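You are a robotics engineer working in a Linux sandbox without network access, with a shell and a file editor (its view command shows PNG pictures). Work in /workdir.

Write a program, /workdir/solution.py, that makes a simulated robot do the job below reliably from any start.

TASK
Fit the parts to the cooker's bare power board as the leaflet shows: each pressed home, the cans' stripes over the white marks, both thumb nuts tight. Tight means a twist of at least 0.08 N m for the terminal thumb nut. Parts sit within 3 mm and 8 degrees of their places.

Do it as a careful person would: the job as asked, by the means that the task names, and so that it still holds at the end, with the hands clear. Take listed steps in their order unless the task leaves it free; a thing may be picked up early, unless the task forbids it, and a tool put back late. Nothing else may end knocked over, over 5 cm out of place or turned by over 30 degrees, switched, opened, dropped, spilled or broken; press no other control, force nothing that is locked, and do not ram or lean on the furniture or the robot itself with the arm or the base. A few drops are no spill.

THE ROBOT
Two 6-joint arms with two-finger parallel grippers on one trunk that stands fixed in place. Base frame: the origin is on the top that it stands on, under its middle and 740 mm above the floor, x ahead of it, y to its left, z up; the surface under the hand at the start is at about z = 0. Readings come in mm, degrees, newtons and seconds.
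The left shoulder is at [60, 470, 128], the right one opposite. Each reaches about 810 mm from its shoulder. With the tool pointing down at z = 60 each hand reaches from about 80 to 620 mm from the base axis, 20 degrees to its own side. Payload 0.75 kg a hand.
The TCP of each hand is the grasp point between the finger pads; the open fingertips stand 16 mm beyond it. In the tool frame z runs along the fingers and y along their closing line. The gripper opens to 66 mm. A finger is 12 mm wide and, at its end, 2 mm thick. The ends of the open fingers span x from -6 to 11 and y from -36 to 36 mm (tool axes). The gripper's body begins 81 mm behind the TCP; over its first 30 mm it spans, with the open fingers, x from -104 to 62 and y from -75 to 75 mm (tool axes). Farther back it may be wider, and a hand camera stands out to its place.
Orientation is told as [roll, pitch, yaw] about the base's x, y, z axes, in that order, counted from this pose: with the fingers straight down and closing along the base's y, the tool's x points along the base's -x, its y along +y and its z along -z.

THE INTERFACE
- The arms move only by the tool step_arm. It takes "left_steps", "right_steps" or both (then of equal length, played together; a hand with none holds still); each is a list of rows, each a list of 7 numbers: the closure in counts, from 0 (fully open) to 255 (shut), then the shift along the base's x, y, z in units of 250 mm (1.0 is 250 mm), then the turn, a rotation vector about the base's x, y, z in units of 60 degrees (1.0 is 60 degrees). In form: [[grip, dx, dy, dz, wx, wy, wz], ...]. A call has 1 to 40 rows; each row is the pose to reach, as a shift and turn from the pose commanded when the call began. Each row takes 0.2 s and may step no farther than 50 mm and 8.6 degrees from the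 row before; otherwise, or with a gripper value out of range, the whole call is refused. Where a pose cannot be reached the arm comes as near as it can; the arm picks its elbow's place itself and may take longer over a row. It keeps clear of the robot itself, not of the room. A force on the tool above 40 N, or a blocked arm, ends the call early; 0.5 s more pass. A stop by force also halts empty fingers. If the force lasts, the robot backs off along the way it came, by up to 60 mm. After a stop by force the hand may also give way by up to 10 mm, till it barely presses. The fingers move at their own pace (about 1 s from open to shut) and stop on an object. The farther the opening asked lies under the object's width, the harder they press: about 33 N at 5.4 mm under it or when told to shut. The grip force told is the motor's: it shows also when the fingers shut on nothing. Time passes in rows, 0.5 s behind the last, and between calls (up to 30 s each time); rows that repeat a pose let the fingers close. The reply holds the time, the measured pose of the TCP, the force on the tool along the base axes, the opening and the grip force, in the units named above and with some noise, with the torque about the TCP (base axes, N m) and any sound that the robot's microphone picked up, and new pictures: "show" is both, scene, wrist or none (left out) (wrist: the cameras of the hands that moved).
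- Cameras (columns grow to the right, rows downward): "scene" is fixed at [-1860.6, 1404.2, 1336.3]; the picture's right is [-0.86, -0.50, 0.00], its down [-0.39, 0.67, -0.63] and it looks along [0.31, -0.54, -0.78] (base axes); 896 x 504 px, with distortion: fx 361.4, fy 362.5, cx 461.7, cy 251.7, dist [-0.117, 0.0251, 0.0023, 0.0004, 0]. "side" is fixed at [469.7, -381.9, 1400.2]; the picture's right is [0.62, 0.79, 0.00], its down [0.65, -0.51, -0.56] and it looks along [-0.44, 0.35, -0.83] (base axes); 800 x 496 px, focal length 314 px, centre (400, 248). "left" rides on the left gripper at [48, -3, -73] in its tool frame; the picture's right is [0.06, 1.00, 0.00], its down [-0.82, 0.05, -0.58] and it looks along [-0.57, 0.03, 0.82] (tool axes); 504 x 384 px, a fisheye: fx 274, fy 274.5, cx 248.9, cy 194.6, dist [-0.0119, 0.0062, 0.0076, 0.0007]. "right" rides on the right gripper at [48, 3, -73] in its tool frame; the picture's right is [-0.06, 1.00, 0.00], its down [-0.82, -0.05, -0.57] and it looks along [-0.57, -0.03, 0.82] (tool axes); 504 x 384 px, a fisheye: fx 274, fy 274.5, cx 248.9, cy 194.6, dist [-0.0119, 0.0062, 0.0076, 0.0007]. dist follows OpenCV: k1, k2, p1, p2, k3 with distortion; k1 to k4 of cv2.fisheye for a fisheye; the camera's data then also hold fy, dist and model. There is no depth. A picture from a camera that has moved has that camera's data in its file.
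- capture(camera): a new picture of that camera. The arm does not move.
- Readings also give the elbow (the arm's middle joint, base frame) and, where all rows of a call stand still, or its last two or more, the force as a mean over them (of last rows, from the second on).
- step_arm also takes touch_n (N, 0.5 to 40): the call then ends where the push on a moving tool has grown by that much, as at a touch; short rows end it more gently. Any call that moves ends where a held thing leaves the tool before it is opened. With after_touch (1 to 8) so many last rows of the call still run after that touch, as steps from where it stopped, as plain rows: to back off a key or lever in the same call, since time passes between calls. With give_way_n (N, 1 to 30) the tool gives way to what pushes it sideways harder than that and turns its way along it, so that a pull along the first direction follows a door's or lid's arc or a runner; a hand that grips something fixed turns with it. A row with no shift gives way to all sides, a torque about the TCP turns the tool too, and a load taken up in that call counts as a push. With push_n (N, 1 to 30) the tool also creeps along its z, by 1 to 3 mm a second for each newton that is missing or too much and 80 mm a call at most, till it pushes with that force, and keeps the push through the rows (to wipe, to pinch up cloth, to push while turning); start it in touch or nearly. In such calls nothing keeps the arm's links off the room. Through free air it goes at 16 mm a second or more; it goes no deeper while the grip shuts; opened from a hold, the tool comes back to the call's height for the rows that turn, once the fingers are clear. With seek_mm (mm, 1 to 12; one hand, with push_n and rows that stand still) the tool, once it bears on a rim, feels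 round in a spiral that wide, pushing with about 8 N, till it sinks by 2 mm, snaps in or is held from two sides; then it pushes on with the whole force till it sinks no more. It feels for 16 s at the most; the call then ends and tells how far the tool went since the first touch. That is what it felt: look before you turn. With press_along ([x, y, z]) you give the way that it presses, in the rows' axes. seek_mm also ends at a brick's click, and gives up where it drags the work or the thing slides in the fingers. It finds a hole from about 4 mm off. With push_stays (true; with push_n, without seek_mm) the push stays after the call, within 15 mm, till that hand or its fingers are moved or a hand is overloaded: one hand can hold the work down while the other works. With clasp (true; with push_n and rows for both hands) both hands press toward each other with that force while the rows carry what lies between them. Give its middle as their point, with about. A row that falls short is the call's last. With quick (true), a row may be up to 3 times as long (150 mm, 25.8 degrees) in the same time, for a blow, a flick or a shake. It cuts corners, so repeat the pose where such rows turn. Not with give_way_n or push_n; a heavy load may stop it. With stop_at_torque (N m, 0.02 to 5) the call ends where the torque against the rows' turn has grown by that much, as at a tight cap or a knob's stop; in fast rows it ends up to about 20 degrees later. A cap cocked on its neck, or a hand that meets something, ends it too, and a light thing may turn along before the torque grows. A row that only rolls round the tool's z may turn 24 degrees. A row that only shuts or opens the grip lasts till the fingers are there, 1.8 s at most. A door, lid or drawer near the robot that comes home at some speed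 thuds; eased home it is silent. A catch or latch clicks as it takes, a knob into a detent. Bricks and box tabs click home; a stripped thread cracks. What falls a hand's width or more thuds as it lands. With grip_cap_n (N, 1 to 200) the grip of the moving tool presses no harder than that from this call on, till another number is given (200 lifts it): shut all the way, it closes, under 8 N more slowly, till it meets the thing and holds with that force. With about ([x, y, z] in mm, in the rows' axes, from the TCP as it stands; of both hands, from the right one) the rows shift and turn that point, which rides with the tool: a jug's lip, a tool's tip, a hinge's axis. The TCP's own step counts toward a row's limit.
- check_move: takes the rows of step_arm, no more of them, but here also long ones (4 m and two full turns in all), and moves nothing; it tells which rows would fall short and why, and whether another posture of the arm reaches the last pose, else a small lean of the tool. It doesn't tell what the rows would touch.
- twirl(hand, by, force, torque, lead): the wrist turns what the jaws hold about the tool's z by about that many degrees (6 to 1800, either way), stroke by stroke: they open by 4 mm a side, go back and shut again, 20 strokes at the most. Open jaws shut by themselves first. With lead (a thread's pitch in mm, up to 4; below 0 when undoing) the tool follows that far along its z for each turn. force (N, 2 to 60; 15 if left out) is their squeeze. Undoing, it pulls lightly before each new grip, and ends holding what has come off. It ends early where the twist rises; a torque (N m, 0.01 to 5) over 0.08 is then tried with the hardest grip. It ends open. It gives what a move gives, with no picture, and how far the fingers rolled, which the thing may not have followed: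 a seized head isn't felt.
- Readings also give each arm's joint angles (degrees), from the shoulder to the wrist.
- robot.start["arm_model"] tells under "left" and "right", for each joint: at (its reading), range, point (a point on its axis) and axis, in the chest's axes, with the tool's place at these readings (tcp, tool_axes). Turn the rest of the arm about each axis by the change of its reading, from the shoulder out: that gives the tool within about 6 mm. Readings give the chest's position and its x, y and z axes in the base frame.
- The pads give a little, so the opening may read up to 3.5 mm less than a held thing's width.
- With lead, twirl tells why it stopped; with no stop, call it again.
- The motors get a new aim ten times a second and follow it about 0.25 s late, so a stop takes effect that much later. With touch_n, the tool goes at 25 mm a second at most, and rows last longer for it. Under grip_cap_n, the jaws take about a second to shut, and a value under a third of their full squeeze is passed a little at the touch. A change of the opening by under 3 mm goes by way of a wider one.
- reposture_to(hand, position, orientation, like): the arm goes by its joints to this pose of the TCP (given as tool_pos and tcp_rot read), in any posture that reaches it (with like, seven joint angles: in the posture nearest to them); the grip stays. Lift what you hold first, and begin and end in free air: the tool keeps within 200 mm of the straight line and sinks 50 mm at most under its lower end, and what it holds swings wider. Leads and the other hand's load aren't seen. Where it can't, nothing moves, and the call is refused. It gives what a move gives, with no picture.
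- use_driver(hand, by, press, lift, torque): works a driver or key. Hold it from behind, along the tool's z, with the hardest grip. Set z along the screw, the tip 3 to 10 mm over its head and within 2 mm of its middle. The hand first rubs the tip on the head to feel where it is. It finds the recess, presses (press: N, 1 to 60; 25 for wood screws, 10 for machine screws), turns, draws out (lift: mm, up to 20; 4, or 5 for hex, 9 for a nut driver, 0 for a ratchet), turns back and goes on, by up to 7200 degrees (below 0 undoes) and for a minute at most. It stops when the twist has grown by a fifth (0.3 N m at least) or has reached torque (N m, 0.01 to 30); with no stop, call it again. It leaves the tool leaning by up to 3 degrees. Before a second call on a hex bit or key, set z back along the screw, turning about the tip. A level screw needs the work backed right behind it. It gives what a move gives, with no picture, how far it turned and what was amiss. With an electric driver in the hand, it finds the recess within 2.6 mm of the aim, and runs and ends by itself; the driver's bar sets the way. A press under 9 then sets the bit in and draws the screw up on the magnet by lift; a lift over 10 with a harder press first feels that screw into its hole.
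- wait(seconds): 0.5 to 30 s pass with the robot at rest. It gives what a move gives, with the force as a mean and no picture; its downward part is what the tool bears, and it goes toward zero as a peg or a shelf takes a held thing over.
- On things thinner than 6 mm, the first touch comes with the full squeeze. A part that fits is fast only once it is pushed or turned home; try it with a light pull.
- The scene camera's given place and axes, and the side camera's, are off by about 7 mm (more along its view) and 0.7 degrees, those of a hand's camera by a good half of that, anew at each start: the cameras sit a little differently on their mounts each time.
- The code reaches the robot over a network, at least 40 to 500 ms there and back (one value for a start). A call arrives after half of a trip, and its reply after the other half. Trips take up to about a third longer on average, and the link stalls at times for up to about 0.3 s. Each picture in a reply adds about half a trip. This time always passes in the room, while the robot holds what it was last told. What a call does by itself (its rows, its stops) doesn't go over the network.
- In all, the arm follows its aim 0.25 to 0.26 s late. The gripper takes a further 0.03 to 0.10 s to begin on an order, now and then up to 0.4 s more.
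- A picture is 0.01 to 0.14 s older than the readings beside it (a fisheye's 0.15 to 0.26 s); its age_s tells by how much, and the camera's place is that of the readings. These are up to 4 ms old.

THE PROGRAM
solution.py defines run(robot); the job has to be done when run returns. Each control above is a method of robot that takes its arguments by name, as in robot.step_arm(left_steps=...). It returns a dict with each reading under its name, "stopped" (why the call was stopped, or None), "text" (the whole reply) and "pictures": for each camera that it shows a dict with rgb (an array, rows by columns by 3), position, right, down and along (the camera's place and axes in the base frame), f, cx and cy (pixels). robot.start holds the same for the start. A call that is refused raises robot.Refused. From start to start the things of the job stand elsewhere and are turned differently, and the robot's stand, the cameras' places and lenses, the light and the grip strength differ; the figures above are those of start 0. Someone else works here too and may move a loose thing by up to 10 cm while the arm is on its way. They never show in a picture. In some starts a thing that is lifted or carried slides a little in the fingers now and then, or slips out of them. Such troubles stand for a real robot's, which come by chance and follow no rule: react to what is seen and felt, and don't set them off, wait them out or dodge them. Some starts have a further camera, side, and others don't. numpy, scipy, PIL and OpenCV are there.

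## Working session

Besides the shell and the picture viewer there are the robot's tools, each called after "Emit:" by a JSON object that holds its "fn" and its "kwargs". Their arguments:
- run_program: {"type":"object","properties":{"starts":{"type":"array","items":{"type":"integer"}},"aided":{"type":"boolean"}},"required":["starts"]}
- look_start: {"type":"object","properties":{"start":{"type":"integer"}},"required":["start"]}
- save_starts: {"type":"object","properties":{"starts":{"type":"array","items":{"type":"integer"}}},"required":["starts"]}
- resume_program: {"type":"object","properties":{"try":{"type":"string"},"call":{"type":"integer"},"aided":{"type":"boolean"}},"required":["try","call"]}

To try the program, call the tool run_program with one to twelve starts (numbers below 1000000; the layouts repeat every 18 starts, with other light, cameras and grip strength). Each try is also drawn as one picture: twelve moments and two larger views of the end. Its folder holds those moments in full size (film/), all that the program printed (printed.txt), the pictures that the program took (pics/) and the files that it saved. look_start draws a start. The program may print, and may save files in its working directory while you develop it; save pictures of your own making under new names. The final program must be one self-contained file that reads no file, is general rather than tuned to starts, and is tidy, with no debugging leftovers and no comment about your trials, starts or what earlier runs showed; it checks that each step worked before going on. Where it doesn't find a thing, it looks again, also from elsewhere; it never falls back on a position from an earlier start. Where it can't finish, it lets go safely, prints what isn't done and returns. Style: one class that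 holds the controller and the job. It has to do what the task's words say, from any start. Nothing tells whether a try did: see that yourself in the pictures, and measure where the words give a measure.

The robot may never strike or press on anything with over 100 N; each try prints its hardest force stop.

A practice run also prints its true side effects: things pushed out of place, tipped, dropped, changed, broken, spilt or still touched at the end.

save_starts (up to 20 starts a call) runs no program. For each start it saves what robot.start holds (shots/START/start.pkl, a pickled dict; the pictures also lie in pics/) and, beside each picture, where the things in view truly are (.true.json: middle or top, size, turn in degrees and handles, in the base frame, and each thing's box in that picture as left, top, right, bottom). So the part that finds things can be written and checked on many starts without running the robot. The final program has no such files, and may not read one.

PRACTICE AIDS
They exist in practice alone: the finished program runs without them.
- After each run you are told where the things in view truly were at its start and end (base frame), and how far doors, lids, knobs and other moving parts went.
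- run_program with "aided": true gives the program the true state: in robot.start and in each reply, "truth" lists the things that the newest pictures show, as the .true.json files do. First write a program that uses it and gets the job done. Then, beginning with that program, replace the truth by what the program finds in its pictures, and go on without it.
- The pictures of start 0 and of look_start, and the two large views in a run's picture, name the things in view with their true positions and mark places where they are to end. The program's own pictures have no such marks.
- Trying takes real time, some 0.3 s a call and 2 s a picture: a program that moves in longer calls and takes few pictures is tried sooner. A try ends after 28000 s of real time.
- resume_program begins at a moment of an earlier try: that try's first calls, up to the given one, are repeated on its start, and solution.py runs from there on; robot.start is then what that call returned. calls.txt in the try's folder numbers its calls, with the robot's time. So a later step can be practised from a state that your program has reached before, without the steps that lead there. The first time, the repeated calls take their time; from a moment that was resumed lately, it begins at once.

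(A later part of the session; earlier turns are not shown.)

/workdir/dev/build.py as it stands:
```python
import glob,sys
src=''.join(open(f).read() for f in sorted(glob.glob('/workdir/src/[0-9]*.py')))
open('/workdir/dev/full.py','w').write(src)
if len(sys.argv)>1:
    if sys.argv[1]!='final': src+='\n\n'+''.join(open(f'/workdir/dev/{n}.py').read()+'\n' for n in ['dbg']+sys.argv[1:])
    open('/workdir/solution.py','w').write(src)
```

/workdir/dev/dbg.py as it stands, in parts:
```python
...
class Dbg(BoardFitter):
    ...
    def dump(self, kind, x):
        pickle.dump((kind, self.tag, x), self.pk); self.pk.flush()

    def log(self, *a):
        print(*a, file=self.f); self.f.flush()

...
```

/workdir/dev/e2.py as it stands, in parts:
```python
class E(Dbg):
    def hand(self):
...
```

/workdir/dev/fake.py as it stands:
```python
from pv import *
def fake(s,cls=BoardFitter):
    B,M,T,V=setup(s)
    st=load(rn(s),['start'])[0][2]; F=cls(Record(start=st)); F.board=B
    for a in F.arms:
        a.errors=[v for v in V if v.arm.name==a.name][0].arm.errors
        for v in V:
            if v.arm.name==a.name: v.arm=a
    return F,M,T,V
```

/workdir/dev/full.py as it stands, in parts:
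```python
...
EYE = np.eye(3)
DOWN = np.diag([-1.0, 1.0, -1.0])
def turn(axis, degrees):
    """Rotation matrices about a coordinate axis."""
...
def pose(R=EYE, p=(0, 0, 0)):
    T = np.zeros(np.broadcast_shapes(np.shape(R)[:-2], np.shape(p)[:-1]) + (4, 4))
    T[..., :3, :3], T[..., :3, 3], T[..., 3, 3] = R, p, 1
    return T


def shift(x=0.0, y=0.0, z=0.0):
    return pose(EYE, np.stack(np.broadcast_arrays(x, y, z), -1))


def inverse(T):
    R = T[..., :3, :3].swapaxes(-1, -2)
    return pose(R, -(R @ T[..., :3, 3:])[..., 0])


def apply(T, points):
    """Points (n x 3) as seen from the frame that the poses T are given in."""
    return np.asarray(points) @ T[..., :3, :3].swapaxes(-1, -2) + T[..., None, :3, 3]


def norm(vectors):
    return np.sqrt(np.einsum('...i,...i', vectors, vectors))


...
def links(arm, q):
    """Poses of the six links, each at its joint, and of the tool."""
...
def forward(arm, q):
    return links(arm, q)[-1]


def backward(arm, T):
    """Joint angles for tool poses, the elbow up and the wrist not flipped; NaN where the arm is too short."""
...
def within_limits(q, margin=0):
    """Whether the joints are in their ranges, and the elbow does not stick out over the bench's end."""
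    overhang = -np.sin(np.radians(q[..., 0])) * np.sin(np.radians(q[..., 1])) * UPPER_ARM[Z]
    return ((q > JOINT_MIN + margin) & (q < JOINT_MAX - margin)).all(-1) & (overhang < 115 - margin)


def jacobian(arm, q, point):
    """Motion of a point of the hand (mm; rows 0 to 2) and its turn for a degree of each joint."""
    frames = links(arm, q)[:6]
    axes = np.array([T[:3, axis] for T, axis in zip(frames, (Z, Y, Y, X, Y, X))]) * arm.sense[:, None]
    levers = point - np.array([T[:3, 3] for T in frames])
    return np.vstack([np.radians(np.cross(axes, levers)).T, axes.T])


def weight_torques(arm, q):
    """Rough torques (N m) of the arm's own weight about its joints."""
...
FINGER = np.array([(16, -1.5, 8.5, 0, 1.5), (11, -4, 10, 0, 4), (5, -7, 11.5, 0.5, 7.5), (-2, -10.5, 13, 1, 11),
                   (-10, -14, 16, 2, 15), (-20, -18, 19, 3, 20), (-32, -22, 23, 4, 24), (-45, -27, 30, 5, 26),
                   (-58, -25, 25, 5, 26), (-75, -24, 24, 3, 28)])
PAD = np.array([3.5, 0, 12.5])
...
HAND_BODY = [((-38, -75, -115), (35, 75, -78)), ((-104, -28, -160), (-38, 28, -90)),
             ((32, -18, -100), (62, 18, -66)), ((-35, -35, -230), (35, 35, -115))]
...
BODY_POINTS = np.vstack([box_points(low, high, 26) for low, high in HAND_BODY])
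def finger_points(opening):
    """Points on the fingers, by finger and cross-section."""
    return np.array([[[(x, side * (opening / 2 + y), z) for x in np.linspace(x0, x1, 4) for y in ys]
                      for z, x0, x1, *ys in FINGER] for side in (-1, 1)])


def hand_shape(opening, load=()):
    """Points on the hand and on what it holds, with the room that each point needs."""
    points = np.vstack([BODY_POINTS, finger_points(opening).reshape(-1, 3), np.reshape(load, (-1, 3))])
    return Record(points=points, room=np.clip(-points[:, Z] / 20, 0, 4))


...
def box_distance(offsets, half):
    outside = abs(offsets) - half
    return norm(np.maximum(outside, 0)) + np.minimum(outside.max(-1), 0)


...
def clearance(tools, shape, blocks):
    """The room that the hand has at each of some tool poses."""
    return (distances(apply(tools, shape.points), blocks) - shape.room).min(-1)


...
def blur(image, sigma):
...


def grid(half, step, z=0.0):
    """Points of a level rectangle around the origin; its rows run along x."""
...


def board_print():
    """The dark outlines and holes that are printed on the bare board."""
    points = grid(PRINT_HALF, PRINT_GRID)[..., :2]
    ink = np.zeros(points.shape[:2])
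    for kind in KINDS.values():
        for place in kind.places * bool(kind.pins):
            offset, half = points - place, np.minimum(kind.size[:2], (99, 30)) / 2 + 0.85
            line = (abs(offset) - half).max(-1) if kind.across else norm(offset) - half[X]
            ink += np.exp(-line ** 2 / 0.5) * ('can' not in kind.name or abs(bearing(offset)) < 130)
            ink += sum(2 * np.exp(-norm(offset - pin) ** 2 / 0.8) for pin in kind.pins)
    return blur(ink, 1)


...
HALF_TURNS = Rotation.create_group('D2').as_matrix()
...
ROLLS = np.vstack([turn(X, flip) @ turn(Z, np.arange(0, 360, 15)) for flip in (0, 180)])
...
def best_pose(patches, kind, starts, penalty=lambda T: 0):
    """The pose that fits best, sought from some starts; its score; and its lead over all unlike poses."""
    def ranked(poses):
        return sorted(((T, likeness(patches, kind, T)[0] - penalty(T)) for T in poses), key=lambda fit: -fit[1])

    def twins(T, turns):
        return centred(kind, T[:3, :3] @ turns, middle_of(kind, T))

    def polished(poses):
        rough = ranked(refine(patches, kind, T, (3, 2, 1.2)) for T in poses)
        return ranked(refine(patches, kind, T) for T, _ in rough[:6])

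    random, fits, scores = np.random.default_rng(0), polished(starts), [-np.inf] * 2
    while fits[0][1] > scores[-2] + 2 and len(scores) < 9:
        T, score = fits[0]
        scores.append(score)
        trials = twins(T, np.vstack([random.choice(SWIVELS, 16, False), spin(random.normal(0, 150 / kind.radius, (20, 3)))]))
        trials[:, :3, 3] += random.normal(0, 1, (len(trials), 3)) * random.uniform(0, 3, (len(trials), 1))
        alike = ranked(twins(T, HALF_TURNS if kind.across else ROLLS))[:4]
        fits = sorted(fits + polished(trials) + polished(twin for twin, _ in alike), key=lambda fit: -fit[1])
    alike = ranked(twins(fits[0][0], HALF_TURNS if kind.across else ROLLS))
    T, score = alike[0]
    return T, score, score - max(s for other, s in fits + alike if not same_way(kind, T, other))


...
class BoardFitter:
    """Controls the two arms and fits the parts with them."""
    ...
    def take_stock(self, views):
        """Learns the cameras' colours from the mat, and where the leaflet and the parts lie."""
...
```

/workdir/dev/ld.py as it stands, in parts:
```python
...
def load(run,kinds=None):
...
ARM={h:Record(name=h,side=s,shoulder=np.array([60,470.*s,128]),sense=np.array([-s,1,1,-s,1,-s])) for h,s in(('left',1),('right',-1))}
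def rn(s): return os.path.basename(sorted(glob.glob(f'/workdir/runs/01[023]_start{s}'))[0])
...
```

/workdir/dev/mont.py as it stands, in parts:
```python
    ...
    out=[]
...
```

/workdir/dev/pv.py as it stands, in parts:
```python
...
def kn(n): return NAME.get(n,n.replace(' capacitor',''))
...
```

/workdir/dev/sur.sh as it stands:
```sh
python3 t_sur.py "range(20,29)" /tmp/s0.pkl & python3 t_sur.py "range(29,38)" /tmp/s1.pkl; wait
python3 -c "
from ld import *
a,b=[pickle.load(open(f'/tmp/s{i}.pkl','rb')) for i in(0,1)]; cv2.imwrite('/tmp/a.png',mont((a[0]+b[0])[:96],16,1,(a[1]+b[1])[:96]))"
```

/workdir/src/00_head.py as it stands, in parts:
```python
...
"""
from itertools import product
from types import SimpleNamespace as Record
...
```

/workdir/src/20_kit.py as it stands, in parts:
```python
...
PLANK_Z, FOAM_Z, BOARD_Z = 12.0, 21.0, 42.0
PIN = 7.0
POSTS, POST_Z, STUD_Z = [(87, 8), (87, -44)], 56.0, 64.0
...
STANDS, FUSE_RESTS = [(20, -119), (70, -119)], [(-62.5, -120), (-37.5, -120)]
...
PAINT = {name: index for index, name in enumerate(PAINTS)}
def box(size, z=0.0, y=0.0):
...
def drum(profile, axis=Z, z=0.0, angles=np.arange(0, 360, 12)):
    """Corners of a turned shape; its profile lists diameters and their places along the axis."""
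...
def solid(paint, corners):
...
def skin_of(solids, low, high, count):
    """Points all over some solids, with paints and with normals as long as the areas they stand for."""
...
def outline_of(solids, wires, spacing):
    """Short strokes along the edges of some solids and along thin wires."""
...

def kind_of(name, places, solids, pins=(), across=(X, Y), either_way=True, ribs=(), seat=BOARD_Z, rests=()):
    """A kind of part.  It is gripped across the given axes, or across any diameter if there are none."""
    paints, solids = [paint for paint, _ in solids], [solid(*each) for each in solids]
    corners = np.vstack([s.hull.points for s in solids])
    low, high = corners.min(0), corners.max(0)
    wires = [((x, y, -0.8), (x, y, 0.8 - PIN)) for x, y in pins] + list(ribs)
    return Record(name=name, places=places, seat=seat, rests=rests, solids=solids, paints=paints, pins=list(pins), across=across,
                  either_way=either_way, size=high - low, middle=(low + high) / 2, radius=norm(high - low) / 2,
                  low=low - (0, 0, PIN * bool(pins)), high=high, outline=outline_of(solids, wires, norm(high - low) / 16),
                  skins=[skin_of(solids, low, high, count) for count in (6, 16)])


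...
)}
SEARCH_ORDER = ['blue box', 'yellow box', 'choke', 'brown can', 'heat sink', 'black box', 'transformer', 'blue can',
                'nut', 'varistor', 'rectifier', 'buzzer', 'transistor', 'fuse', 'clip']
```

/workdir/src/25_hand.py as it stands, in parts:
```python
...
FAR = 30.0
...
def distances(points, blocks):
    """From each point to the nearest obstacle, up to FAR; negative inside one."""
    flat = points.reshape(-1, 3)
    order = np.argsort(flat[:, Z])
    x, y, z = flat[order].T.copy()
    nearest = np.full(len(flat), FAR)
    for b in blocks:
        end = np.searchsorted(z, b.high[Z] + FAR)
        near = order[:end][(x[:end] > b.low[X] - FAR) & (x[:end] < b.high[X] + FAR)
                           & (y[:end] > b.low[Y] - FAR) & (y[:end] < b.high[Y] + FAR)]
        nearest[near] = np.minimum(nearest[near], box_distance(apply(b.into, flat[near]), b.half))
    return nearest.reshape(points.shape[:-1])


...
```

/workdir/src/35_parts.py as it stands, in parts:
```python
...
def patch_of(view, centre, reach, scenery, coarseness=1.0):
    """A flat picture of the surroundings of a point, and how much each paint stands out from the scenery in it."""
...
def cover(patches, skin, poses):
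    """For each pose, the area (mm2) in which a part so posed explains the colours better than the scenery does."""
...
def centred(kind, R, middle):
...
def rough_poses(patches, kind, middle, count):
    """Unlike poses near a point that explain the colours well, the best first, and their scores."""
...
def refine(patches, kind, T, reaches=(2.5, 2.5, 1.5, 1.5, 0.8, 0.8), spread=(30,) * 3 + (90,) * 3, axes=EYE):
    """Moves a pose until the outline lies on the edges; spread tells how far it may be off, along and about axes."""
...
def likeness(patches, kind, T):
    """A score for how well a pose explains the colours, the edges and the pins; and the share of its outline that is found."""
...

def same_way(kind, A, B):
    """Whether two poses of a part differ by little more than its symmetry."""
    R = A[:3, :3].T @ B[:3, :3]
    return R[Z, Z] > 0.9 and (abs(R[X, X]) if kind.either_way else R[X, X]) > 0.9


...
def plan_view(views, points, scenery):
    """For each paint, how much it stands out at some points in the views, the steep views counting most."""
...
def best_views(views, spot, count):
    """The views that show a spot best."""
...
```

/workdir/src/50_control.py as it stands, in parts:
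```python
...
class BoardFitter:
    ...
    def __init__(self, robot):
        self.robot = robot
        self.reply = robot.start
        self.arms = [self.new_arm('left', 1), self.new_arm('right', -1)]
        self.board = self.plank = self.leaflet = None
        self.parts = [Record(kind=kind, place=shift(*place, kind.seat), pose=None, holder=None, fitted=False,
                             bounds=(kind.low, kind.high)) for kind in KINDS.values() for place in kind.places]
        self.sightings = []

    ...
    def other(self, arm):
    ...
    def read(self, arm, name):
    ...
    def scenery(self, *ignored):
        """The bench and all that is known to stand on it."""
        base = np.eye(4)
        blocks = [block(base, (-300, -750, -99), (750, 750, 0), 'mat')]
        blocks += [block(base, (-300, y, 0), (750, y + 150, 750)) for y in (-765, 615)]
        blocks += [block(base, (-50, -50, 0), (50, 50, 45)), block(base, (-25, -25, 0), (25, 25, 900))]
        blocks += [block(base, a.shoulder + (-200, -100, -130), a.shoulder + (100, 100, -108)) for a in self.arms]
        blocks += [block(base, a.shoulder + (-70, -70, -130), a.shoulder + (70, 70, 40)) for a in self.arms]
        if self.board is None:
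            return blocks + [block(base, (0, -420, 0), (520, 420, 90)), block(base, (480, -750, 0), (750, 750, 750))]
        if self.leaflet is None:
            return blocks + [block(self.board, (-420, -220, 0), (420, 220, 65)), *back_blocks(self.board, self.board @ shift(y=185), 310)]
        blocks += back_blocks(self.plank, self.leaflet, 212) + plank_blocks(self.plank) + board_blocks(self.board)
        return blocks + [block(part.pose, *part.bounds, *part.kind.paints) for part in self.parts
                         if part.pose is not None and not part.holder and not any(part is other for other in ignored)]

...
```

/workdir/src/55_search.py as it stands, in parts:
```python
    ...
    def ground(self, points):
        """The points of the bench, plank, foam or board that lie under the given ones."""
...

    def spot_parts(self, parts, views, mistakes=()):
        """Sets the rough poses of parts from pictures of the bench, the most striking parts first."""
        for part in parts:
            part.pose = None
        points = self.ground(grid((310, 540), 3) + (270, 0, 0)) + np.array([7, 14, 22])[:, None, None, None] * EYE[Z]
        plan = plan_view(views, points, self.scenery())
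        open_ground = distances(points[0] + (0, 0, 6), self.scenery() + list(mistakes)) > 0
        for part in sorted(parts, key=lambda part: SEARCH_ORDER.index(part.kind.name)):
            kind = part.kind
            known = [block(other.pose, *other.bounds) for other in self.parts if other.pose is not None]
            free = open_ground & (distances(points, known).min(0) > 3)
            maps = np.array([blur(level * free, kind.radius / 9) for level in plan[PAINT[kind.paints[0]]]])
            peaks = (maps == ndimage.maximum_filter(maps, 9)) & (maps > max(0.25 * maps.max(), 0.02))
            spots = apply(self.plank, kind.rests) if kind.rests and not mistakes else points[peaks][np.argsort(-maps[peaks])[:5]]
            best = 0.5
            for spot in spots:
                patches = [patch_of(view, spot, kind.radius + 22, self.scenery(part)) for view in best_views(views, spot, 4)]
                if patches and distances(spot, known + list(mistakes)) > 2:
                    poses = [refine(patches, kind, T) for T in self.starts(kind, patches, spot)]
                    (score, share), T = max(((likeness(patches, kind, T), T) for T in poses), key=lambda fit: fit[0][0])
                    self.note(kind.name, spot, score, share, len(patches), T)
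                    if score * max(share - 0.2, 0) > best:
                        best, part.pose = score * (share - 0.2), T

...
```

View /tmp/a.png

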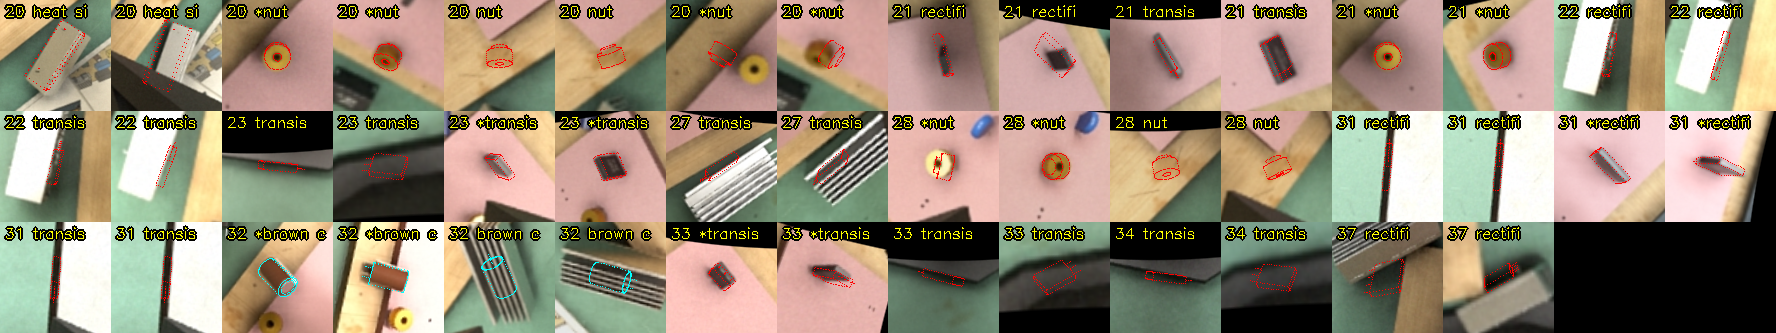

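```bash
cd /workdir/dev; python3 - <<'E'
p='/workdir/src/55_search.py'; s=open(p).read()
a=s.index("    def spot_parts")
s=s[:a]+'''    def spot_parts(self, parts, views):
        """Sets the rough poses of parts from pictures of the bench, the most striking parts first."""
        for part in parts:
            part.pose = None
        points = self.ground(grid((310, 540), 3) + (270, 0, 0)) + np.array([7, 14, 22])[:, None, None, None] * EYE[Z]
        plan = plan_view(views, points, self.scenery())
        for part in sorted(parts, key=lambda part: SEARCH_ORDER.index(part.kind.name)):
            kind, scenery, best = part.kind, self.scenery(), 0.5
            free = distances(points, scenery + part.mistakes).min(0) > 1
            maps = np.array([blur(level, kind.radius / 9) - 0.8 * blur(level, kind.radius / 3)
                             for level in plan[PAINT[kind.paints[0]]] * free]) * free
            peaks = (maps == ndimage.maximum_filter(maps, 9)) & (maps > max(0.2 * maps.max(), 0.015))
            rests = [spot for spot in apply(self.plank, np.reshape(kind.rests, (-1, 3))) if not part.mistakes
                     and all(other.pose is None or norm(other.pose[:3, 3] - spot) > 12 for other in self.parts)]
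            for spot in rests or points[peaks][np.argsort(-maps[peaks])[:8]]:
                patches = [patch_of(view, spot, kind.radius + 22, scenery) for view in best_views(views, spot, 4)]
                for T in self.starts(kind, patches, spot) if len(patches) > 1 else ():
                    T = refine(patches, kind, T)
                    score, share = likeness(patches, kind, T)
                    merit = (score - 2 * unrest(kind, T, scenery)) * max(share - 0.2, 0) * (3 if in_foam(T) else 1)
                    if merit > best:
                        self.note(kind.name, spot, score, share, len(patches), T)
                        best, part.pose = merit, T

    def starts(self, kind, patches, spot):
        """Poses from which to fit a part near a spot: those that suit the colours, and standing ones."""
        poses = [*rough_poses(patches, kind, spot, 10)[0], centred(kind, self.plank[:3, :3], spot)]
        for z in {0, -kind.low[Z]}:
            standing = pose(self.plank[:3, :3], self.ground(spot + grid((12, 12), 1.5).reshape(-1, 3)) + (0, 0, z))
            poses.append(standing[cover(patches, kind.skins[0], standing).argmax()])
        return poses

    def note(self, *facts):
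        pass

'''
open(p,'w').write(s)
p='/workdir/src/35_parts.py'; s=open(p).read()
s=s.replace("def same_way",'''def in_foam(T):
    return T[Z, Z] > 0.97 and abs(T[Z, 3] - FOAM_Z) < 3.5


def unrest(kind, T, scenery):
    """A penalty for a pose in which a part floats, or sinks into the scenery."""
    points = kind.points[kind.points[:, Z] >= 0] if in_foam(T) else kind.points
    return 0 if kind.rests else 3 * np.clip(abs(distances(apply(T, points), scenery).min()) - 2, 0, 8)


def same_way''')
open(p,'w').write(s)
p='/workdir/src/20_kit.py'; s=open(p).read()
s=s.replace("""    return Record(name=name, places""","""    skins = [skin_of(solids, low, high, count) for count in (6, 16)]
    tips = [(x, y, z) for x, y in pins for z in (-PIN, -PIN / 2)]
    points = np.vstack([skins[0].points[::3], *tips, *(s.hull.points[::1 + len(s.hull.points) // 30] for s in solids)])
    return Record(name=name, places""").replace("skins=[skin_of(solids, low, high, count) for count in (6, 16)])","skins=skins, points=points)")
s=s.replace("'brown can', 'heat sink',","'heat sink', 'brown can',")
open(p,'w').write(s)
p='/workdir/src/25_hand.py'; s=open(p).read()
s=s.replace("""    for b in blocks:
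        end =""","""    lows, highs = np.reshape([(b.low, b.high) for b in blocks], (-1, 2, 3)).swapaxes(0, 1)
    close = ((lows - FAR < flat.max(0, initial=-1e9)) & (highs + FAR > flat.min(0, initial=1e9))).all(1)
    for b in compress(blocks, close):
        end =""")
open(p,'w').write(s)
p='/workdir/src/00_head.py'; s=open(p).read()
s=s.replace("import product","import compress, product"); open(p,'w').write(s)
p='/workdir/src/50_control.py'; s=open(p).read()
s=s.replace("(-200, -100, -130), a.shoulder + (100, 100, -108)","(-200, -106, -130), a.shoulder + (106, 106, -106)"); open(p,'w').write(s)
E
python3 build.py; sh sur.sh
```

```text
Traceback (most recent call last):
  File "/workdir/dev/t_sur.py", line 5, in <module>
    SV=[v for v in V if v.tag in('survey',)]; F.take_stock(SV); line=''
                                              ~~~~~~~~~~~~^^^^
  File "/workdir/dev/full.py", line 1176, in take_stock
    self.spot_parts(self.parts, views)
    ~~~~~~~~~~~~~~~^^^^^^^^^^^^^^^^^^^
  File "/workdir/dev/full.py", line 1193, in spot_parts
    free = distances(points, scenery + part.mistakes).min(0) > 1
                                       ^^^^^^^^^^^^^
AttributeError: 'types.SimpleNamespace' object has no attribute 'mistakes'
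Traceback (most recent call last):
  File "/workdir/dev/t_sur.py", line 5, in <module>
    SV=[v for v in V if v.tag in('survey',)]; F.take_stock(SV); line=''
                                              ~~~~~~~~~~~~^^^^
  File "/workdir/dev/full.py", line 1176, in take_stock
    self.spot_parts(self.parts, views)
    ~~~~~~~~~~~~~~~^^^^^^^^^^^^^^^^^^^
  File "/workdir/dev/full.py", line 1193, in spot_parts
    free = distances(points, scenery + part.mistakes).min(0) > 1
                                       ^^^^^^^^^^^^^
AttributeError: 'types.SimpleNamespace' object has no attribute 'mistakes'
```

```bash
cd /workdir/dev; sed -i 's/holder=None, fitted=False,/holder=None, fitted=False, mistakes=[],/' ../src/50_control.py; python3 build.py; sh sur.sh
```

```text
20 35s  | heat sink e16 145/33/4
29 38s 
21 32s 
30 37s 
31 22s 
22 31s 
32 30s  | buzzer e391 14/37/4
23 29s 
24 36s 
33 39s 
34 36s 
25 40s 
35 35s 
26 39s 
36 32s 
27 38s  | transistor e505 43/71/4
37 30s 
28 32s  | nut e999 *53/60/3 *53/60/3 *47/62/3 *52/66/3
```

```bash
cd /workdir/dev; grep -l DEPTH ../runs/*/log.txt; f=$(grep -l DEPTH ../runs/*/log.txt | tail -1); grep -E "DEPTH|TRY|heard" $f | cut -c1-170 | head -14; cat > z.py <<'E'
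from ld import *
for run in [os.path.basename(os.path.dirname(f)) for f in os.popen('grep -l DEPTH ../runs/*/log.txt').read().split()][-2:]+[rn(31),rn(22)]:
    L=load(run,['call','play']); A=[];Tq=[]
    for k,t,x in L:
        if k=='call': o=x[2]
        elif x.ok:
            a=ARM[x.h]; J=jacobian(a,x.q,forward(a,x.q)[:3,3]); tau=np.degrees(J[:3].T@o[x.h+'_wrist_force'])/1000+J[3:].T@o[x.h+'_ft_torque']
            A.append(np.c_[x.q-x.aims[-1],weight_torques(a,x.q),np.ones(6)]); Tq.append(tau)
    A=np.array(A);Tq=np.array(Tq); C=[np.linalg.lstsq(A[:,j],Tq[:,j],rcond=None)[0] for j in range(6)]
    print(run,len(A),np.array(C).T[:2].round(2).tolist(),np.array([np.std(A[:,j]@C[j]-Tq[:,j]) for j in range(6)]),Tq.std(0))
E
python3 z.py
```

```text
../runs/008_start5/log.txt
../runs/009_start0/log.txt
../runs/009_start12/log.txt
TRY (3, 0)
DEPTH 4 [2.3  0.56 8.29] [ 0.14  0.32 -0.04] [0.4 2.  5.7] [-0.03  0.16 -0.04  0.03  0.05  0.  ]
DEPTH 9 [1.73 0.83 6.48] [ 0.22  0.49 -0.04] [ 1.4  5.9 15.7] [-0.03 -0.11 -0.29  0.02  0.36 -0.  ]
DEPTH 14 [ 0.23 -0.12  3.23] [0.27 1.1  0.16] [ 0.6  2.9 11.6] [ 0.06 -0.46 -0.07  0.23 -0.08 -0.2 ]
  #34 83s r contact [235.8, -57.0, 72.0] [2.2, 4.3, -95.0] F [1.8, 3.1, 17.7] op 3.8 32.1  heard: snap
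DEPTH 20 [ 0.14  0.05 -0.17] [0.31 1.25 0.14] [ 1.8  3.1 17.7] [ 0.04 -0.76 -0.14  0.25  0.13 -0.22]
DEPTH 28 [-0.47  0.22 -0.76] [0.46 1.6  0.14] [-0.4  0.3 26.9] [ 0.05 -1.51 -0.49  0.26  0.86 -0.23]
  #36 88s r slide/move [234.9, -61.1, 85.1] [2.0, 2.7, -95.1] F [0.1, 0.6, -3.3] op 3.8 32.1  heard: pop
TRY (2, 0)
DEPTH 4 [ 2.33 -0.12  7.33] [ 0.02  0.22 -0.03] [1.4 3.4 4.8] [-0.04  0.11  0.23  0.1  -0.04 -0.04]
DEPTH 9 [ 0.78 -0.38  5.46] [0.1  0.74 0.06] [0.7 4.2 7.2] [ 0.01 -0.24  0.15  0.25 -0.12 -0.15]
DEPTH 14 [ 0.05 -0.53  3.48] [0.05 0.88 0.09] [-0.5  0.5  9.4] [ 0.01 -0.44 -0.16  0.35  0.28 -0.23]
  #48 106s r contact [235.4, -56.2, 71.7] [2.0, 4.1, -95.1] F [1.1, 0.4, 14.7] op 3.8 32.2  heard: snap
DEPTH 20 [-0.48 -0.45 -0.51] [0.14 1.15 0.08] [ 1.1  0.4 14.7] [ 0.01 -0.71 -0.14  0.39  0.26 -0.24]
009_start0 110 [[0.13, 2.85, 3.51, -0.11, 0.71, 0.03], [0.0, -0.38, 0.22, 0.16, -0.92, 0.11]] [0.33 1.52 2.04 0.12 1.05 0.03] [0.33 2.6  2.41 0.13 1.07 0.03]
009_start12 93 [[0.84, 3.65, 4.79, 0.12, 0.75, 0.06], [0.0, -0.41, 2.47, -0.05, 0.56, -0.4]] [0.29 1.25 1.76 0.12 0.78 0.03] [0.3  3.32 2.48 0.12 0.83 0.03]
013_start31 100 [[0.05, 0.1, 1.24, 0.06, 1.33, 0.03], [0.0, 0.14, 0.41, -0.22, -0.34, -0.04]] [0.46 0.81 1.87 0.17 0.99 0.03] [0.46 0.87 1.93 0.18 1.04 0.03]
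010_start22 105 [[-0.05, 0.37, -0.41, 0.02, 0.27, 0.0], [0.0, 0.03, 1.06, -0.03, 0.45, 0.2]] [0.47 0.86 1.96 0.17 1.11 0.03] [0.48 0.91 2.02 0.17 1.15 0.03]
```

```bash
cd /workdir/dev; python3 - <<'E'
p='/workdir/src/20_kit.py'; s=open(p).read()
a=s.index("def kind_of")
s=s[:a]+'''def kind_of(name, places, solids, grips, pins=(), either_way=True, ribs=(), seat=BOARD_Z, rests=()):
    """A kind of part.  Its first solid has its most telling paint; rests are where its holders on the plank keep it."""
    paints, solids = [paint for paint, _ in solids], [solid(*each) for each in solids]
    corners = np.vstack([s.hull.points for s in solids])
    low, high = corners.min(0), corners.max(0)
    wires = [((x, y, -0.8), (x, y, 0.8 - PIN)) for x, y in pins] + list(ribs)
    skins = [skin_of(solids, low, high, count) for count in (6, 16)]
    tips = [(x, y, z) for x, y in pins for z in (-PIN, -PIN / 2)]
    points = np.vstack([skins[0].points[::3], *tips, *(s.hull.points[::1 + len(s.hull.points) // 30] for s in solids)])
    return Record(name=name, places=places, seat=seat, rests=rests, solids=solids, paints=paints, pins=list(pins),
                  grips=grips, round=grips[0].axis is None, either_way=either_way, size=high - low,
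                  middle=(low + high) / 2, radius=norm(high - low) / 2, low=low - (0, 0, PIN * bool(pins)), high=high,
                  outline=outline_of(solids, wires, norm(high - low) / 16), skins=skins, points=points)


def grip(axis, width, x=(0,), y=(0,), z=(0,)):
    """Where the pads may meet on a part, closing along an axis of it or, with None, along any diameter."""
    return Record(axis=axis, width=width, pads=np.array(list(product(x, y, z)), float))


def row(*xs, y=0.0):
    return [(x, y) for x in xs]


def brick(paint, length, width, height):
    x, z = (5 - length / 2, 0, length / 2 - 5), (4.5, height / 2, height - 4.5)
    y = (4 - width / 2, 0, width / 2 - 4) if width > 10 else (0,)
    return [(paint, box((length, width, height)))], [grip(X, length, y=y, z=z), grip(Y, width, x=x, z=z)]


def can(paint, diameter, height):
    stripe = drum([(diameter + 0.1, 0), (diameter + 0.1, height + 0.05)], angles=np.arange(144, 217, 12))
    return ([(paint, drum([(diameter, 0), (diameter, height)])), ('white', stripe),
             ('black', drum([(diameter - 1, -0.05), (diameter - 1, 2)])),
             ('metal', drum([(0.7 * diameter, height - 2), (0.7 * diameter, height + 0.05)]))],
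            [grip(None, diameter, z=(3.5, height / 2, height - 3.5))])


RING = [(20 + 11 * np.cos(a), 5.6 * np.sin(a)) for a in np.linspace(-1.5, 1.5, 7)]
KINDS = {kind.name: kind for kind in (
    kind_of('rectifier', [(48, 29.2)], *brick('black', 30, 5, 22), row(-12, -4, 4, 12)),
    kind_of('transistor', [(8, 29.2)], *brick('black', 16, 5, 22), row(-5.4, 0, 5.4)),
    kind_of('heat sink', [(30, 47)],
            [('fins', box((75.9, 27, 23.8), y=1)), ('metal', box((76, 30, 3))), ('metal', box((76, 3, 24), y=-13.5)),
             ('metal', box((76, 1.2, 24), y=14.4))],
            [grip(Y, 30, x=(-24, -5.5, 10, 24), z=(5, 12, 20.5)), grip(Z, 24, x=(-16, 8), y=(-9, 0, 9))],
            row(-30, 22, y=5), either_way=False, ribs=[((-37, y, 23.9), (37, y, 23.9)) for y in (-4, 0.6, 5.2, 9.8)]),
    kind_of('clip', [(48, 30.85), (8, 30.85)], [('metal', box((13, 12, 14.5)))], [grip(Y, 12, z=(13,))],
            seat=53, rests=[(x, y, 26.2) for x, y in STANDS]),
    kind_of('nut', POSTS, [('brass', drum([(16, 3), (16, 11)])), ('brass', drum([(10, 0), (10, 4)])),
                           ('copper', drum([(5.4, 4), (5.4, 11.05)]))], [grip(None, 16, z=(7,))], seat=POST_Z),
    kind_of('varistor', [(-28, -52)],
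            [('blue', drum([(14.5, -2.6), (15.6, -1.5), (15.6, 1.5), (14.5, 2.6)], Y, 9.5)), ('blue', box((10, 4, 4)))],
            [grip(Y, 5, x=(-3.5, 0, 3.5), z=(6, 12)), grip(X, 16, z=(9.5,))], row(-3.75, 3.75)),
    kind_of('fuse', [(-72, -52)],
            [('white', drum([(6.2, -10), (6.2, 10)], X, 3.2))] + [('metal', drum([(6.4, x), (6.4, x + 6)], X, 3.2)) for x in (-16, 10)],
            [grip(Y, 6.2, z=(3.2, 4.5))], seat=48.8, rests=[(*np.mean(FUSE_RESTS, 0), 24.8)]),
    kind_of('transformer', [(6, -14)],
            [('green', box((10, 14, 10.3), 4.2)), ('black', box((18.4, 16, 2.5))), ('black', box((19, 7, 15), 2))],
            [grip(X, 19, z=(4, 8.5, 13)), grip(Y, 14, z=(10.5,))], row(-6, 6, y=-5) + row(-6, 6, y=5)),
    kind_of('buzzer', [(43, -12)], [('black', drum([(14, 0), (14, 10)]))], [grip(None, 14, z=(2.5, 5, 7.5))], row(-3.8, 3.8)),
    kind_of('blue can', [(8, -50), (41, -50)], *can('navy', 12.5, 20), row(-2.5, 2.5), either_way=False),
    kind_of('brown can', [(-32, -20)], *can('brown', 16, 25), row(-3.75, 3.75), either_way=False),
    kind_of('yellow box', [(-78, -18)], *brick('yellow', 31, 13, 22), row(-13.5, 13.5)),
    kind_of('blue box', [(-45, 14)], *brick('blue', 36, 14, 25), row(-15, 15)),
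    kind_of('black box', [(-45, 50)], *brick('black', 36, 17, 27), row(-15, 15)),
    kind_of('choke', [(-87, 32)], [('copper', drum(RING, X, 18.6, np.arange(0, 360, 15))), ('black', box((14, 26, 3)))],
            [grip(Y, 31, x=(-1.5, 1.5), z=(18.6,)), grip(X, 11.5, z=(28.5,)), grip(X, 11.5, y=(-10, 10), z=(18.6,))],
            [(0, -9), (0, 9)]),
)}
'''+s[s.index("SEARCH_ORDER"):]
open(p,'w').write(s)
for f in('30_board','35_parts'):
    p=f'/workdir/src/{f}.py'; s=open(p).read()
    s=s.replace("(abs(offset) - half).max(-1) if kind.across else norm(offset) - half[X]","norm(offset) - half[X] if kind.round else (abs(offset) - half).max(-1)").replace("HALF_TURNS if kind.across else ROLLS","ROLLS if kind.round else HALF_TURNS")
    open(p,'w').write(s)
E
cat > /workdir/src/40_grasps.py <<'E'
# -------------------------------------------------------------------- grasps

HAND_OVER_COST = 10.0
MEETINGS = np.vstack([pose(Rotation.random(2500, random_state=1).as_matrix(), p)
                      for p in product((200, 270), (-90, 0, 90), (160, 210))])


def hand_distance(points, opening):
    """How far points, given in a tool's frame, lie outside that hand."""
    x, y, z = np.moveaxis(points, -1, 0)
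    x0, x1, y0, y1 = (np.interp(z, FINGER[::-1, 0], FINGER[::-1, i]) for i in range(1, 5))
    beyond_pad = abs(y) - opening / 2
    outside = np.stack([np.maximum(x0 - x, x - x1), np.maximum(y0 - beyond_pad, beyond_pad - y1), abs(z + 30) - 46], -1)
    nearest = norm(np.maximum(outside, 0)) + np.minimum(outside.max(-1), 0)
    behind = z < -40
    for low, high in HAND_BODY:
        outside = box_distance(points[behind] - np.add(low, high) / 2, np.subtract(high, low) / 2) - 5
        nearest[behind] = np.minimum(nearest[behind], outside)
    return nearest


def grasps_of(kind):
    """All grasps of a kind of part: the tool's pose in the part's frame, the width, and whether it is a square one."""
    found = []
    for each in kind.grips:
        for yaw, tilt in product({None: range(0, 360, 15), X: (90, 270)}.get(each.axis, (0, 180)), range(0, 360, 15)):
            R = turn(X, 90 * (each.axis == Z)) @ turn(Z, yaw) @ turn(Y, tilt) @ DOWN
            found += [(pose(R, pad - R @ PAD), each.width, yaw % 45 == 0 and tilt % 45 == 0, 0) for pad in each.pads]
    grasps = np.rec.fromrecords(found, [('pose', float, (4, 4)), ('width', float), ('square', bool), ('cost', float)])
    room = hand_distance(apply(inverse(grasps.pose), kind.points), grasps.width[:, None] + 1).min(1)
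    return grasps[room > 0]


def cheapest(grasps, costs, count):
    """The grasps of least cost, with their costs; those much like a cheaper one come last."""
    grasps = grasps[np.isfinite(costs)].copy()
    grasps.cost = costs[np.isfinite(costs)]
    chosen, handicap = [], grasps.cost.copy()
    for _ in range(min(count, len(grasps))):
        chosen.append(handicap.argmin())
        handicap += 0.7 * ((grasps.pose[:, :3, :3] * grasps.pose[chosen[-1], :3, :3]).sum((1, 2)) > 2.8)
        handicap[chosen[-1]] = np.inf
    return grasps[chosen]


def tightness(room, least, ample):
    """The cost of having only so much room."""
    return np.where(room > least, 8 * np.clip((ample - room) / (ample - least), 0, 1) ** 2, np.inf)


def tilt_of(tools):
    """How many degrees the fingers point off straight down."""
    return np.degrees(np.arccos(np.clip(-tools[..., Z, Z], -1, 1)))


def room_to_grip(tools, openings, blocks):
    """The room that an open hand has at tool poses and on its last stretch towards them."""
    room = np.full(len(tools), FAR)
    for opening, back in product(np.unique(openings), (0, 3, 8, 20, 35)):
        these = (openings == opening) & (room > -2)
        room[these] = np.minimum(room[these], clearance(tools[these] @ shift(z=-back), hand_shape(opening), blocks))
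    return room


def posture_costs(arm, tools, lift):
    """The cost of reaching tool poses, the stretch before them and the one above them."""
    q = backward(arm, np.array([tools, tools @ shift(z=-35), shift(z=lift) @ tools]))
    reached = within_limits(q, 2).all(0) & (abs(q - q[0]).max((0, 2)) < 35)
    return np.where(reached, 2 * ~within_limits(q, 10).all(0) + (q[0, :, 3] / 60) ** 2 + 2 * (q[0, :, 2] > 152), np.inf)


def hand_over_costs(givers, takers):
    """For each pair of grasps of one part, the cost of passing it from the first to the second."""
    between = (inverse(givers.pose)[:, None] @ takers.pose).reshape(-1, 4, 4)
    widths = np.array(list(product(givers.width, takers.width))).reshape(-1, 2)
    room = np.where(between[:, Z, Z] < 0.15, FAR, -1.0)
    for back, stride, (moving, T) in product((0, 12), (5, 1), ((1, between), (0, inverse(between)))):
        for width in np.unique(widths[:, moving]):
            these = np.flatnonzero((widths[:, moving] == width) & (room > 0.3))
            points = np.vstack([BODY_POINTS[::4], finger_points(width + 6)[:, :, (0, 1, 6, 7)].reshape(-1, 3)]
                               + [finger_points(width)[:, :4].reshape(-1, 3)] * (back == 0))
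            gaps = hand_distance(apply(T[these], points[::stride] - (0, 0, back)), widths[these, 1 - moving, None])
            room[these] = np.minimum(room[these], gaps.min(1))
    costs = HAND_OVER_COST + tightness(room, 0.3, 4) + 4 * np.maximum(-between[:, Z, Z] - 0.6, 0)
    return costs.reshape(len(givers), len(takers))


E
cat > /workdir/src/58_plan.py <<'E'
    # ---- planning

    def pick_costs(self, arm, part, grasps):
        """The cost of picking a part up where it lies with each grasp."""
        tools = part.pose @ grasps.pose
        costs = np.where(tilt_of(tools) < 65, posture_costs(arm, tools, 35) + (tilt_of(tools) / 30) ** 2, np.inf)
        fit = np.isfinite(costs)
        room = room_to_grip(tools[fit], grasps.width[fit] + 5, self.scenery(part))
        costs[fit] += tightness(room, 0, 3) + norm(apply(grasps.pose[fit], [PAD])[:, 0] - part.kind.middle) / 12
        for failed in part.failures:
            costs += 6 * ((tools[:, :3, :3] * failed[:3, :3]).sum((1, 2)) > 2.8)
        return costs

    def fitting_costs(self, arm, part, grasps):
        """The places that suit a part, and for each of them the cost of fitting it there with each grasp."""
        kind = part.kind
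        yaws = range(0, 360, 30 if kind.name == 'nut' else 180 if kind.either_way else 360)
        places = self.board @ part.place @ pose(turn(Z, np.array(yaws)))
        tools = (places[:, None] @ grasps.pose).reshape(-1, 4, 4)
        costs = np.where(tilt_of(tools) < 65, posture_costs(arm, tools, 30) + (tilt_of(tools) / 20) ** 2, np.inf)
        fit, widths = np.isfinite(costs), np.tile(grasps.width, len(places))
        costs[fit] += tightness(room_to_grip(tools[fit], widths[fit] + 3, self.scenery(part)), -0.5, 2.5)
        pads = apply(grasps.pose, [PAD])[:, 0]
        return places, costs.reshape(len(places), -1) + norm(pads[:, :2]) / 3 + abs(pads[:, Z] - 0.7 * kind.high[Z]) / 20

    def plan(self, part, holds):
        """The cheapest chain of arms and grasps from one of the holds (arm, grasps) to the part's place."""
        grasps, chains = grasps_of(part.kind), []
        finals = {arm.name: self.fitting_costs(arm, part, grasps)[1].min(0) for arm in self.arms}
        for passes, (arm, firsts) in product(range(3), holds):
            if not len(firsts) or chains and chains[0].cost < firsts.cost.min() + passes * HAND_OVER_COST:
                continue
            arms = [arm, self.other(arm), arm][:passes + 1]
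            if passes == 0:
                stages, costs = [firsts], firsts.cost + self.fitting_costs(arm, part, firsts)[1].min(0)
            else:
                count = 90 if passes == 1 else 30
                stages = [cheapest(firsts, firsts.cost, count), cheapest(grasps, finals[arms[-1].name], count)]
                stages[1:1] = [grasps[grasps.square]] * (passes - 1)
                costs = stages[0].cost
                for givers, takers in zip(stages, stages[1:]):
                    costs = costs[..., None] + hand_over_costs(givers, takers) + takers.cost
            for _ in range(6 if costs.size else 0):
                best = np.unravel_index(costs.argmin(), costs.shape)
                chain = Record(cost=costs[best], arms=arms, grasps=[stage[i] for stage, i in zip(stages, best)])
                if np.isfinite(chain.cost) and all(len(self.meetings(giver, inverse(a.pose) @ b.pose))
                                                   for giver, a, b in zip(arms, chain.grasps, chain.grasps[1:])):
                    chains = sorted(chains + [chain], key=lambda chain: chain.cost)
                    break
                costs[best] = np.inf
        return chains[0] if chains else None

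    def meetings(self, giver, between):
        """Poses of a tool, the best first, at which the other tool can take the given pose in its frame."""
        taker, tools = self.other(giver), MEETINGS[MEETINGS[:, Z, Z] < 0.3]
        for arm, offset in ((giver, np.eye(4)), (taker, between), (giver, shift(z=-40)), (taker, between @ shift(z=-60))):
            tools = tools[within_limits(backward(arm, tools @ offset), 10)]
        postures, costs = [backward(giver, tools), backward(taker, tools @ between)], 0
        for arm, q in zip((giver, taker), postures):
            along = forward(arm, q)[:, :3, Z]
            costs += (q[:, 3] / 50) ** 2 + (q[:, 5] / 150) ** 4 + ((q[:, 4] - 60) / 45) ** 2 + np.maximum(q[:, 2] - 120, 0) / 15
            costs += 4 * np.maximum(along[:, Y] * arm.side, 0) + 3 * np.maximum(along[:, Z], 0)
        costs += (tools @ between @ taker.mount)[:, Z, Z]
        forearms = [apply(links(arm, q)[2], np.outer((0, 100, 200, 300), EYE[X])) for arm, q in zip((giver, taker), postures)]
        apart = norm(forearms[0][:, None] - forearms[1][:, :, None]).min((1, 2)) > 170
        tools, blocks = tools[apart][np.argsort(costs[apart])[:40]], self.scenery()
        room = clearance(np.array([tools, tools @ between, tools @ between @ shift(z=-60)]), hand_shape(66), blocks)
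        return tools[room.min(0) > 20]

E
python3 build.py; cat > mk_scene.py <<'E'
from fake import *
O=sum([pickle.load(open(f'/tmp/f{i}.pkl','rb')) for i in(0,1)],[]); SC={}
for s in range(20,38):
    F,M,T,V=fake(s); F.spot_parts=lambda *a:0; F.take_stock([v for v in V if v.tag=='survey']); B=F.board; P={}
    for x in O:
        if x.s==s: P.setdefault(x.name,[]).append(x.F)
    if s==30: P['yellow box']=[pose(turn(X,90),(90,-290,6.5))]
    for t in T:
        if kn(t['name'])=='nut': P.setdefault('nut',[]).append(pose(EYE,(*apply(M,[t['centre']])[0,:2],21)))
    P['nut']=(P['nut']+[B@shift(-200,40,21)])[:2]
    for n,ps in {'transistor':[(235,-85,21)],'rectifier':[(175,25,21)],'varistor':[(-240,-30,21)],'clip':[(70,-119,19),(20,-119,19)],'fuse':[(-50,-120,21.6)]}.items(): P[n]=[B@shift(*p) for p in ps]
    SC[s]=Record(board=B,leaflet=F.leaflet,poses=[P[p.kind.name].pop(0) for p in F.parts])
st=load(rn(20),['start'])[0][2]
pickle.dump((st,SC),open('scenes.pkl','wb'))
E
python3 mk_scene.py; cat > t_plan.py <<'E'
from ld import *
st,SC=pickle.load(open('scenes.pkl','rb'))
for s in eval(sys.argv[1]):
    F=BoardFitter(Record(start=st)); F.board=F.plank=SC[s].board; F.leaflet=SC[s].leaflet; t0=time.time(); line=''
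    for p,T in zip(F.parts,SC[s].poses): p.pose=T
    for p in F.parts:
        if len(sys.argv)<3 or p.kind.name in sys.argv[2].split(','):
            g=grasps_of(p.kind); H=[(a,cheapest(g,F.pick_costs(a,p,g),400)) for a in F.arms]; c=F.plan(p,H)
            nm=''.join(w[:2] for w in p.kind.name.split())
            if c is None: line+=' %s:NONE%s'%(nm,[len(h[1]) for h in H])
            else: line+=' %s:%s%.0f'%(nm,''.join(a.name[0].upper() for a in c.arms),c.cost)+('(%.0f/%.0f)'%(tilt_of(p.pose@c.grasps[0].pose),tilt_of(c.grasps[-1].pose)) if tilt_of(c.grasps[-1].pose)>20 else '')
        p.pose=F.board@p.place; p.fitted=True
    print(s,'%.0fs'%(time.time()-t0),line,flush=True)
E
python3 t_plan.py "range(20,29)" & python3 t_plan.py "range(29,38)"; wait
```

```text
Traceback (most recent call last):
  File "/workdir/dev/t_plan.py", line 8, in <module>
    g=grasps_of(p.kind); H=[(a,cheapest(g,F.pick_costs(a,p,g),400)) for a in F.arms]; c=F.plan(p,H)
                                          ~~~~~~~~~~~~^^^^^^^
  File "/workdir/dev/full.py", line 1333, in pick_costs
    for failed in part.failures:
                  ^^^^^^^^^^^^^
AttributeError: 'types.SimpleNamespace' object has no attribute 'failures'
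Traceback (most recent call last):
  File "/workdir/dev/t_plan.py", line 8, in <module>
    g=grasps_of(p.kind); H=[(a,cheapest(g,F.pick_costs(a,p,g),400)) for a in F.arms]; c=F.plan(p,H)
                                          ~~~~~~~~~~~~^^^^^^^
  File "/workdir/dev/full.py", line 1333, in pick_costs
    for failed in part.failures:
                  ^^^^^^^^^^^^^
AttributeError: 'types.SimpleNamespace' object has no attribute 'failures'
```

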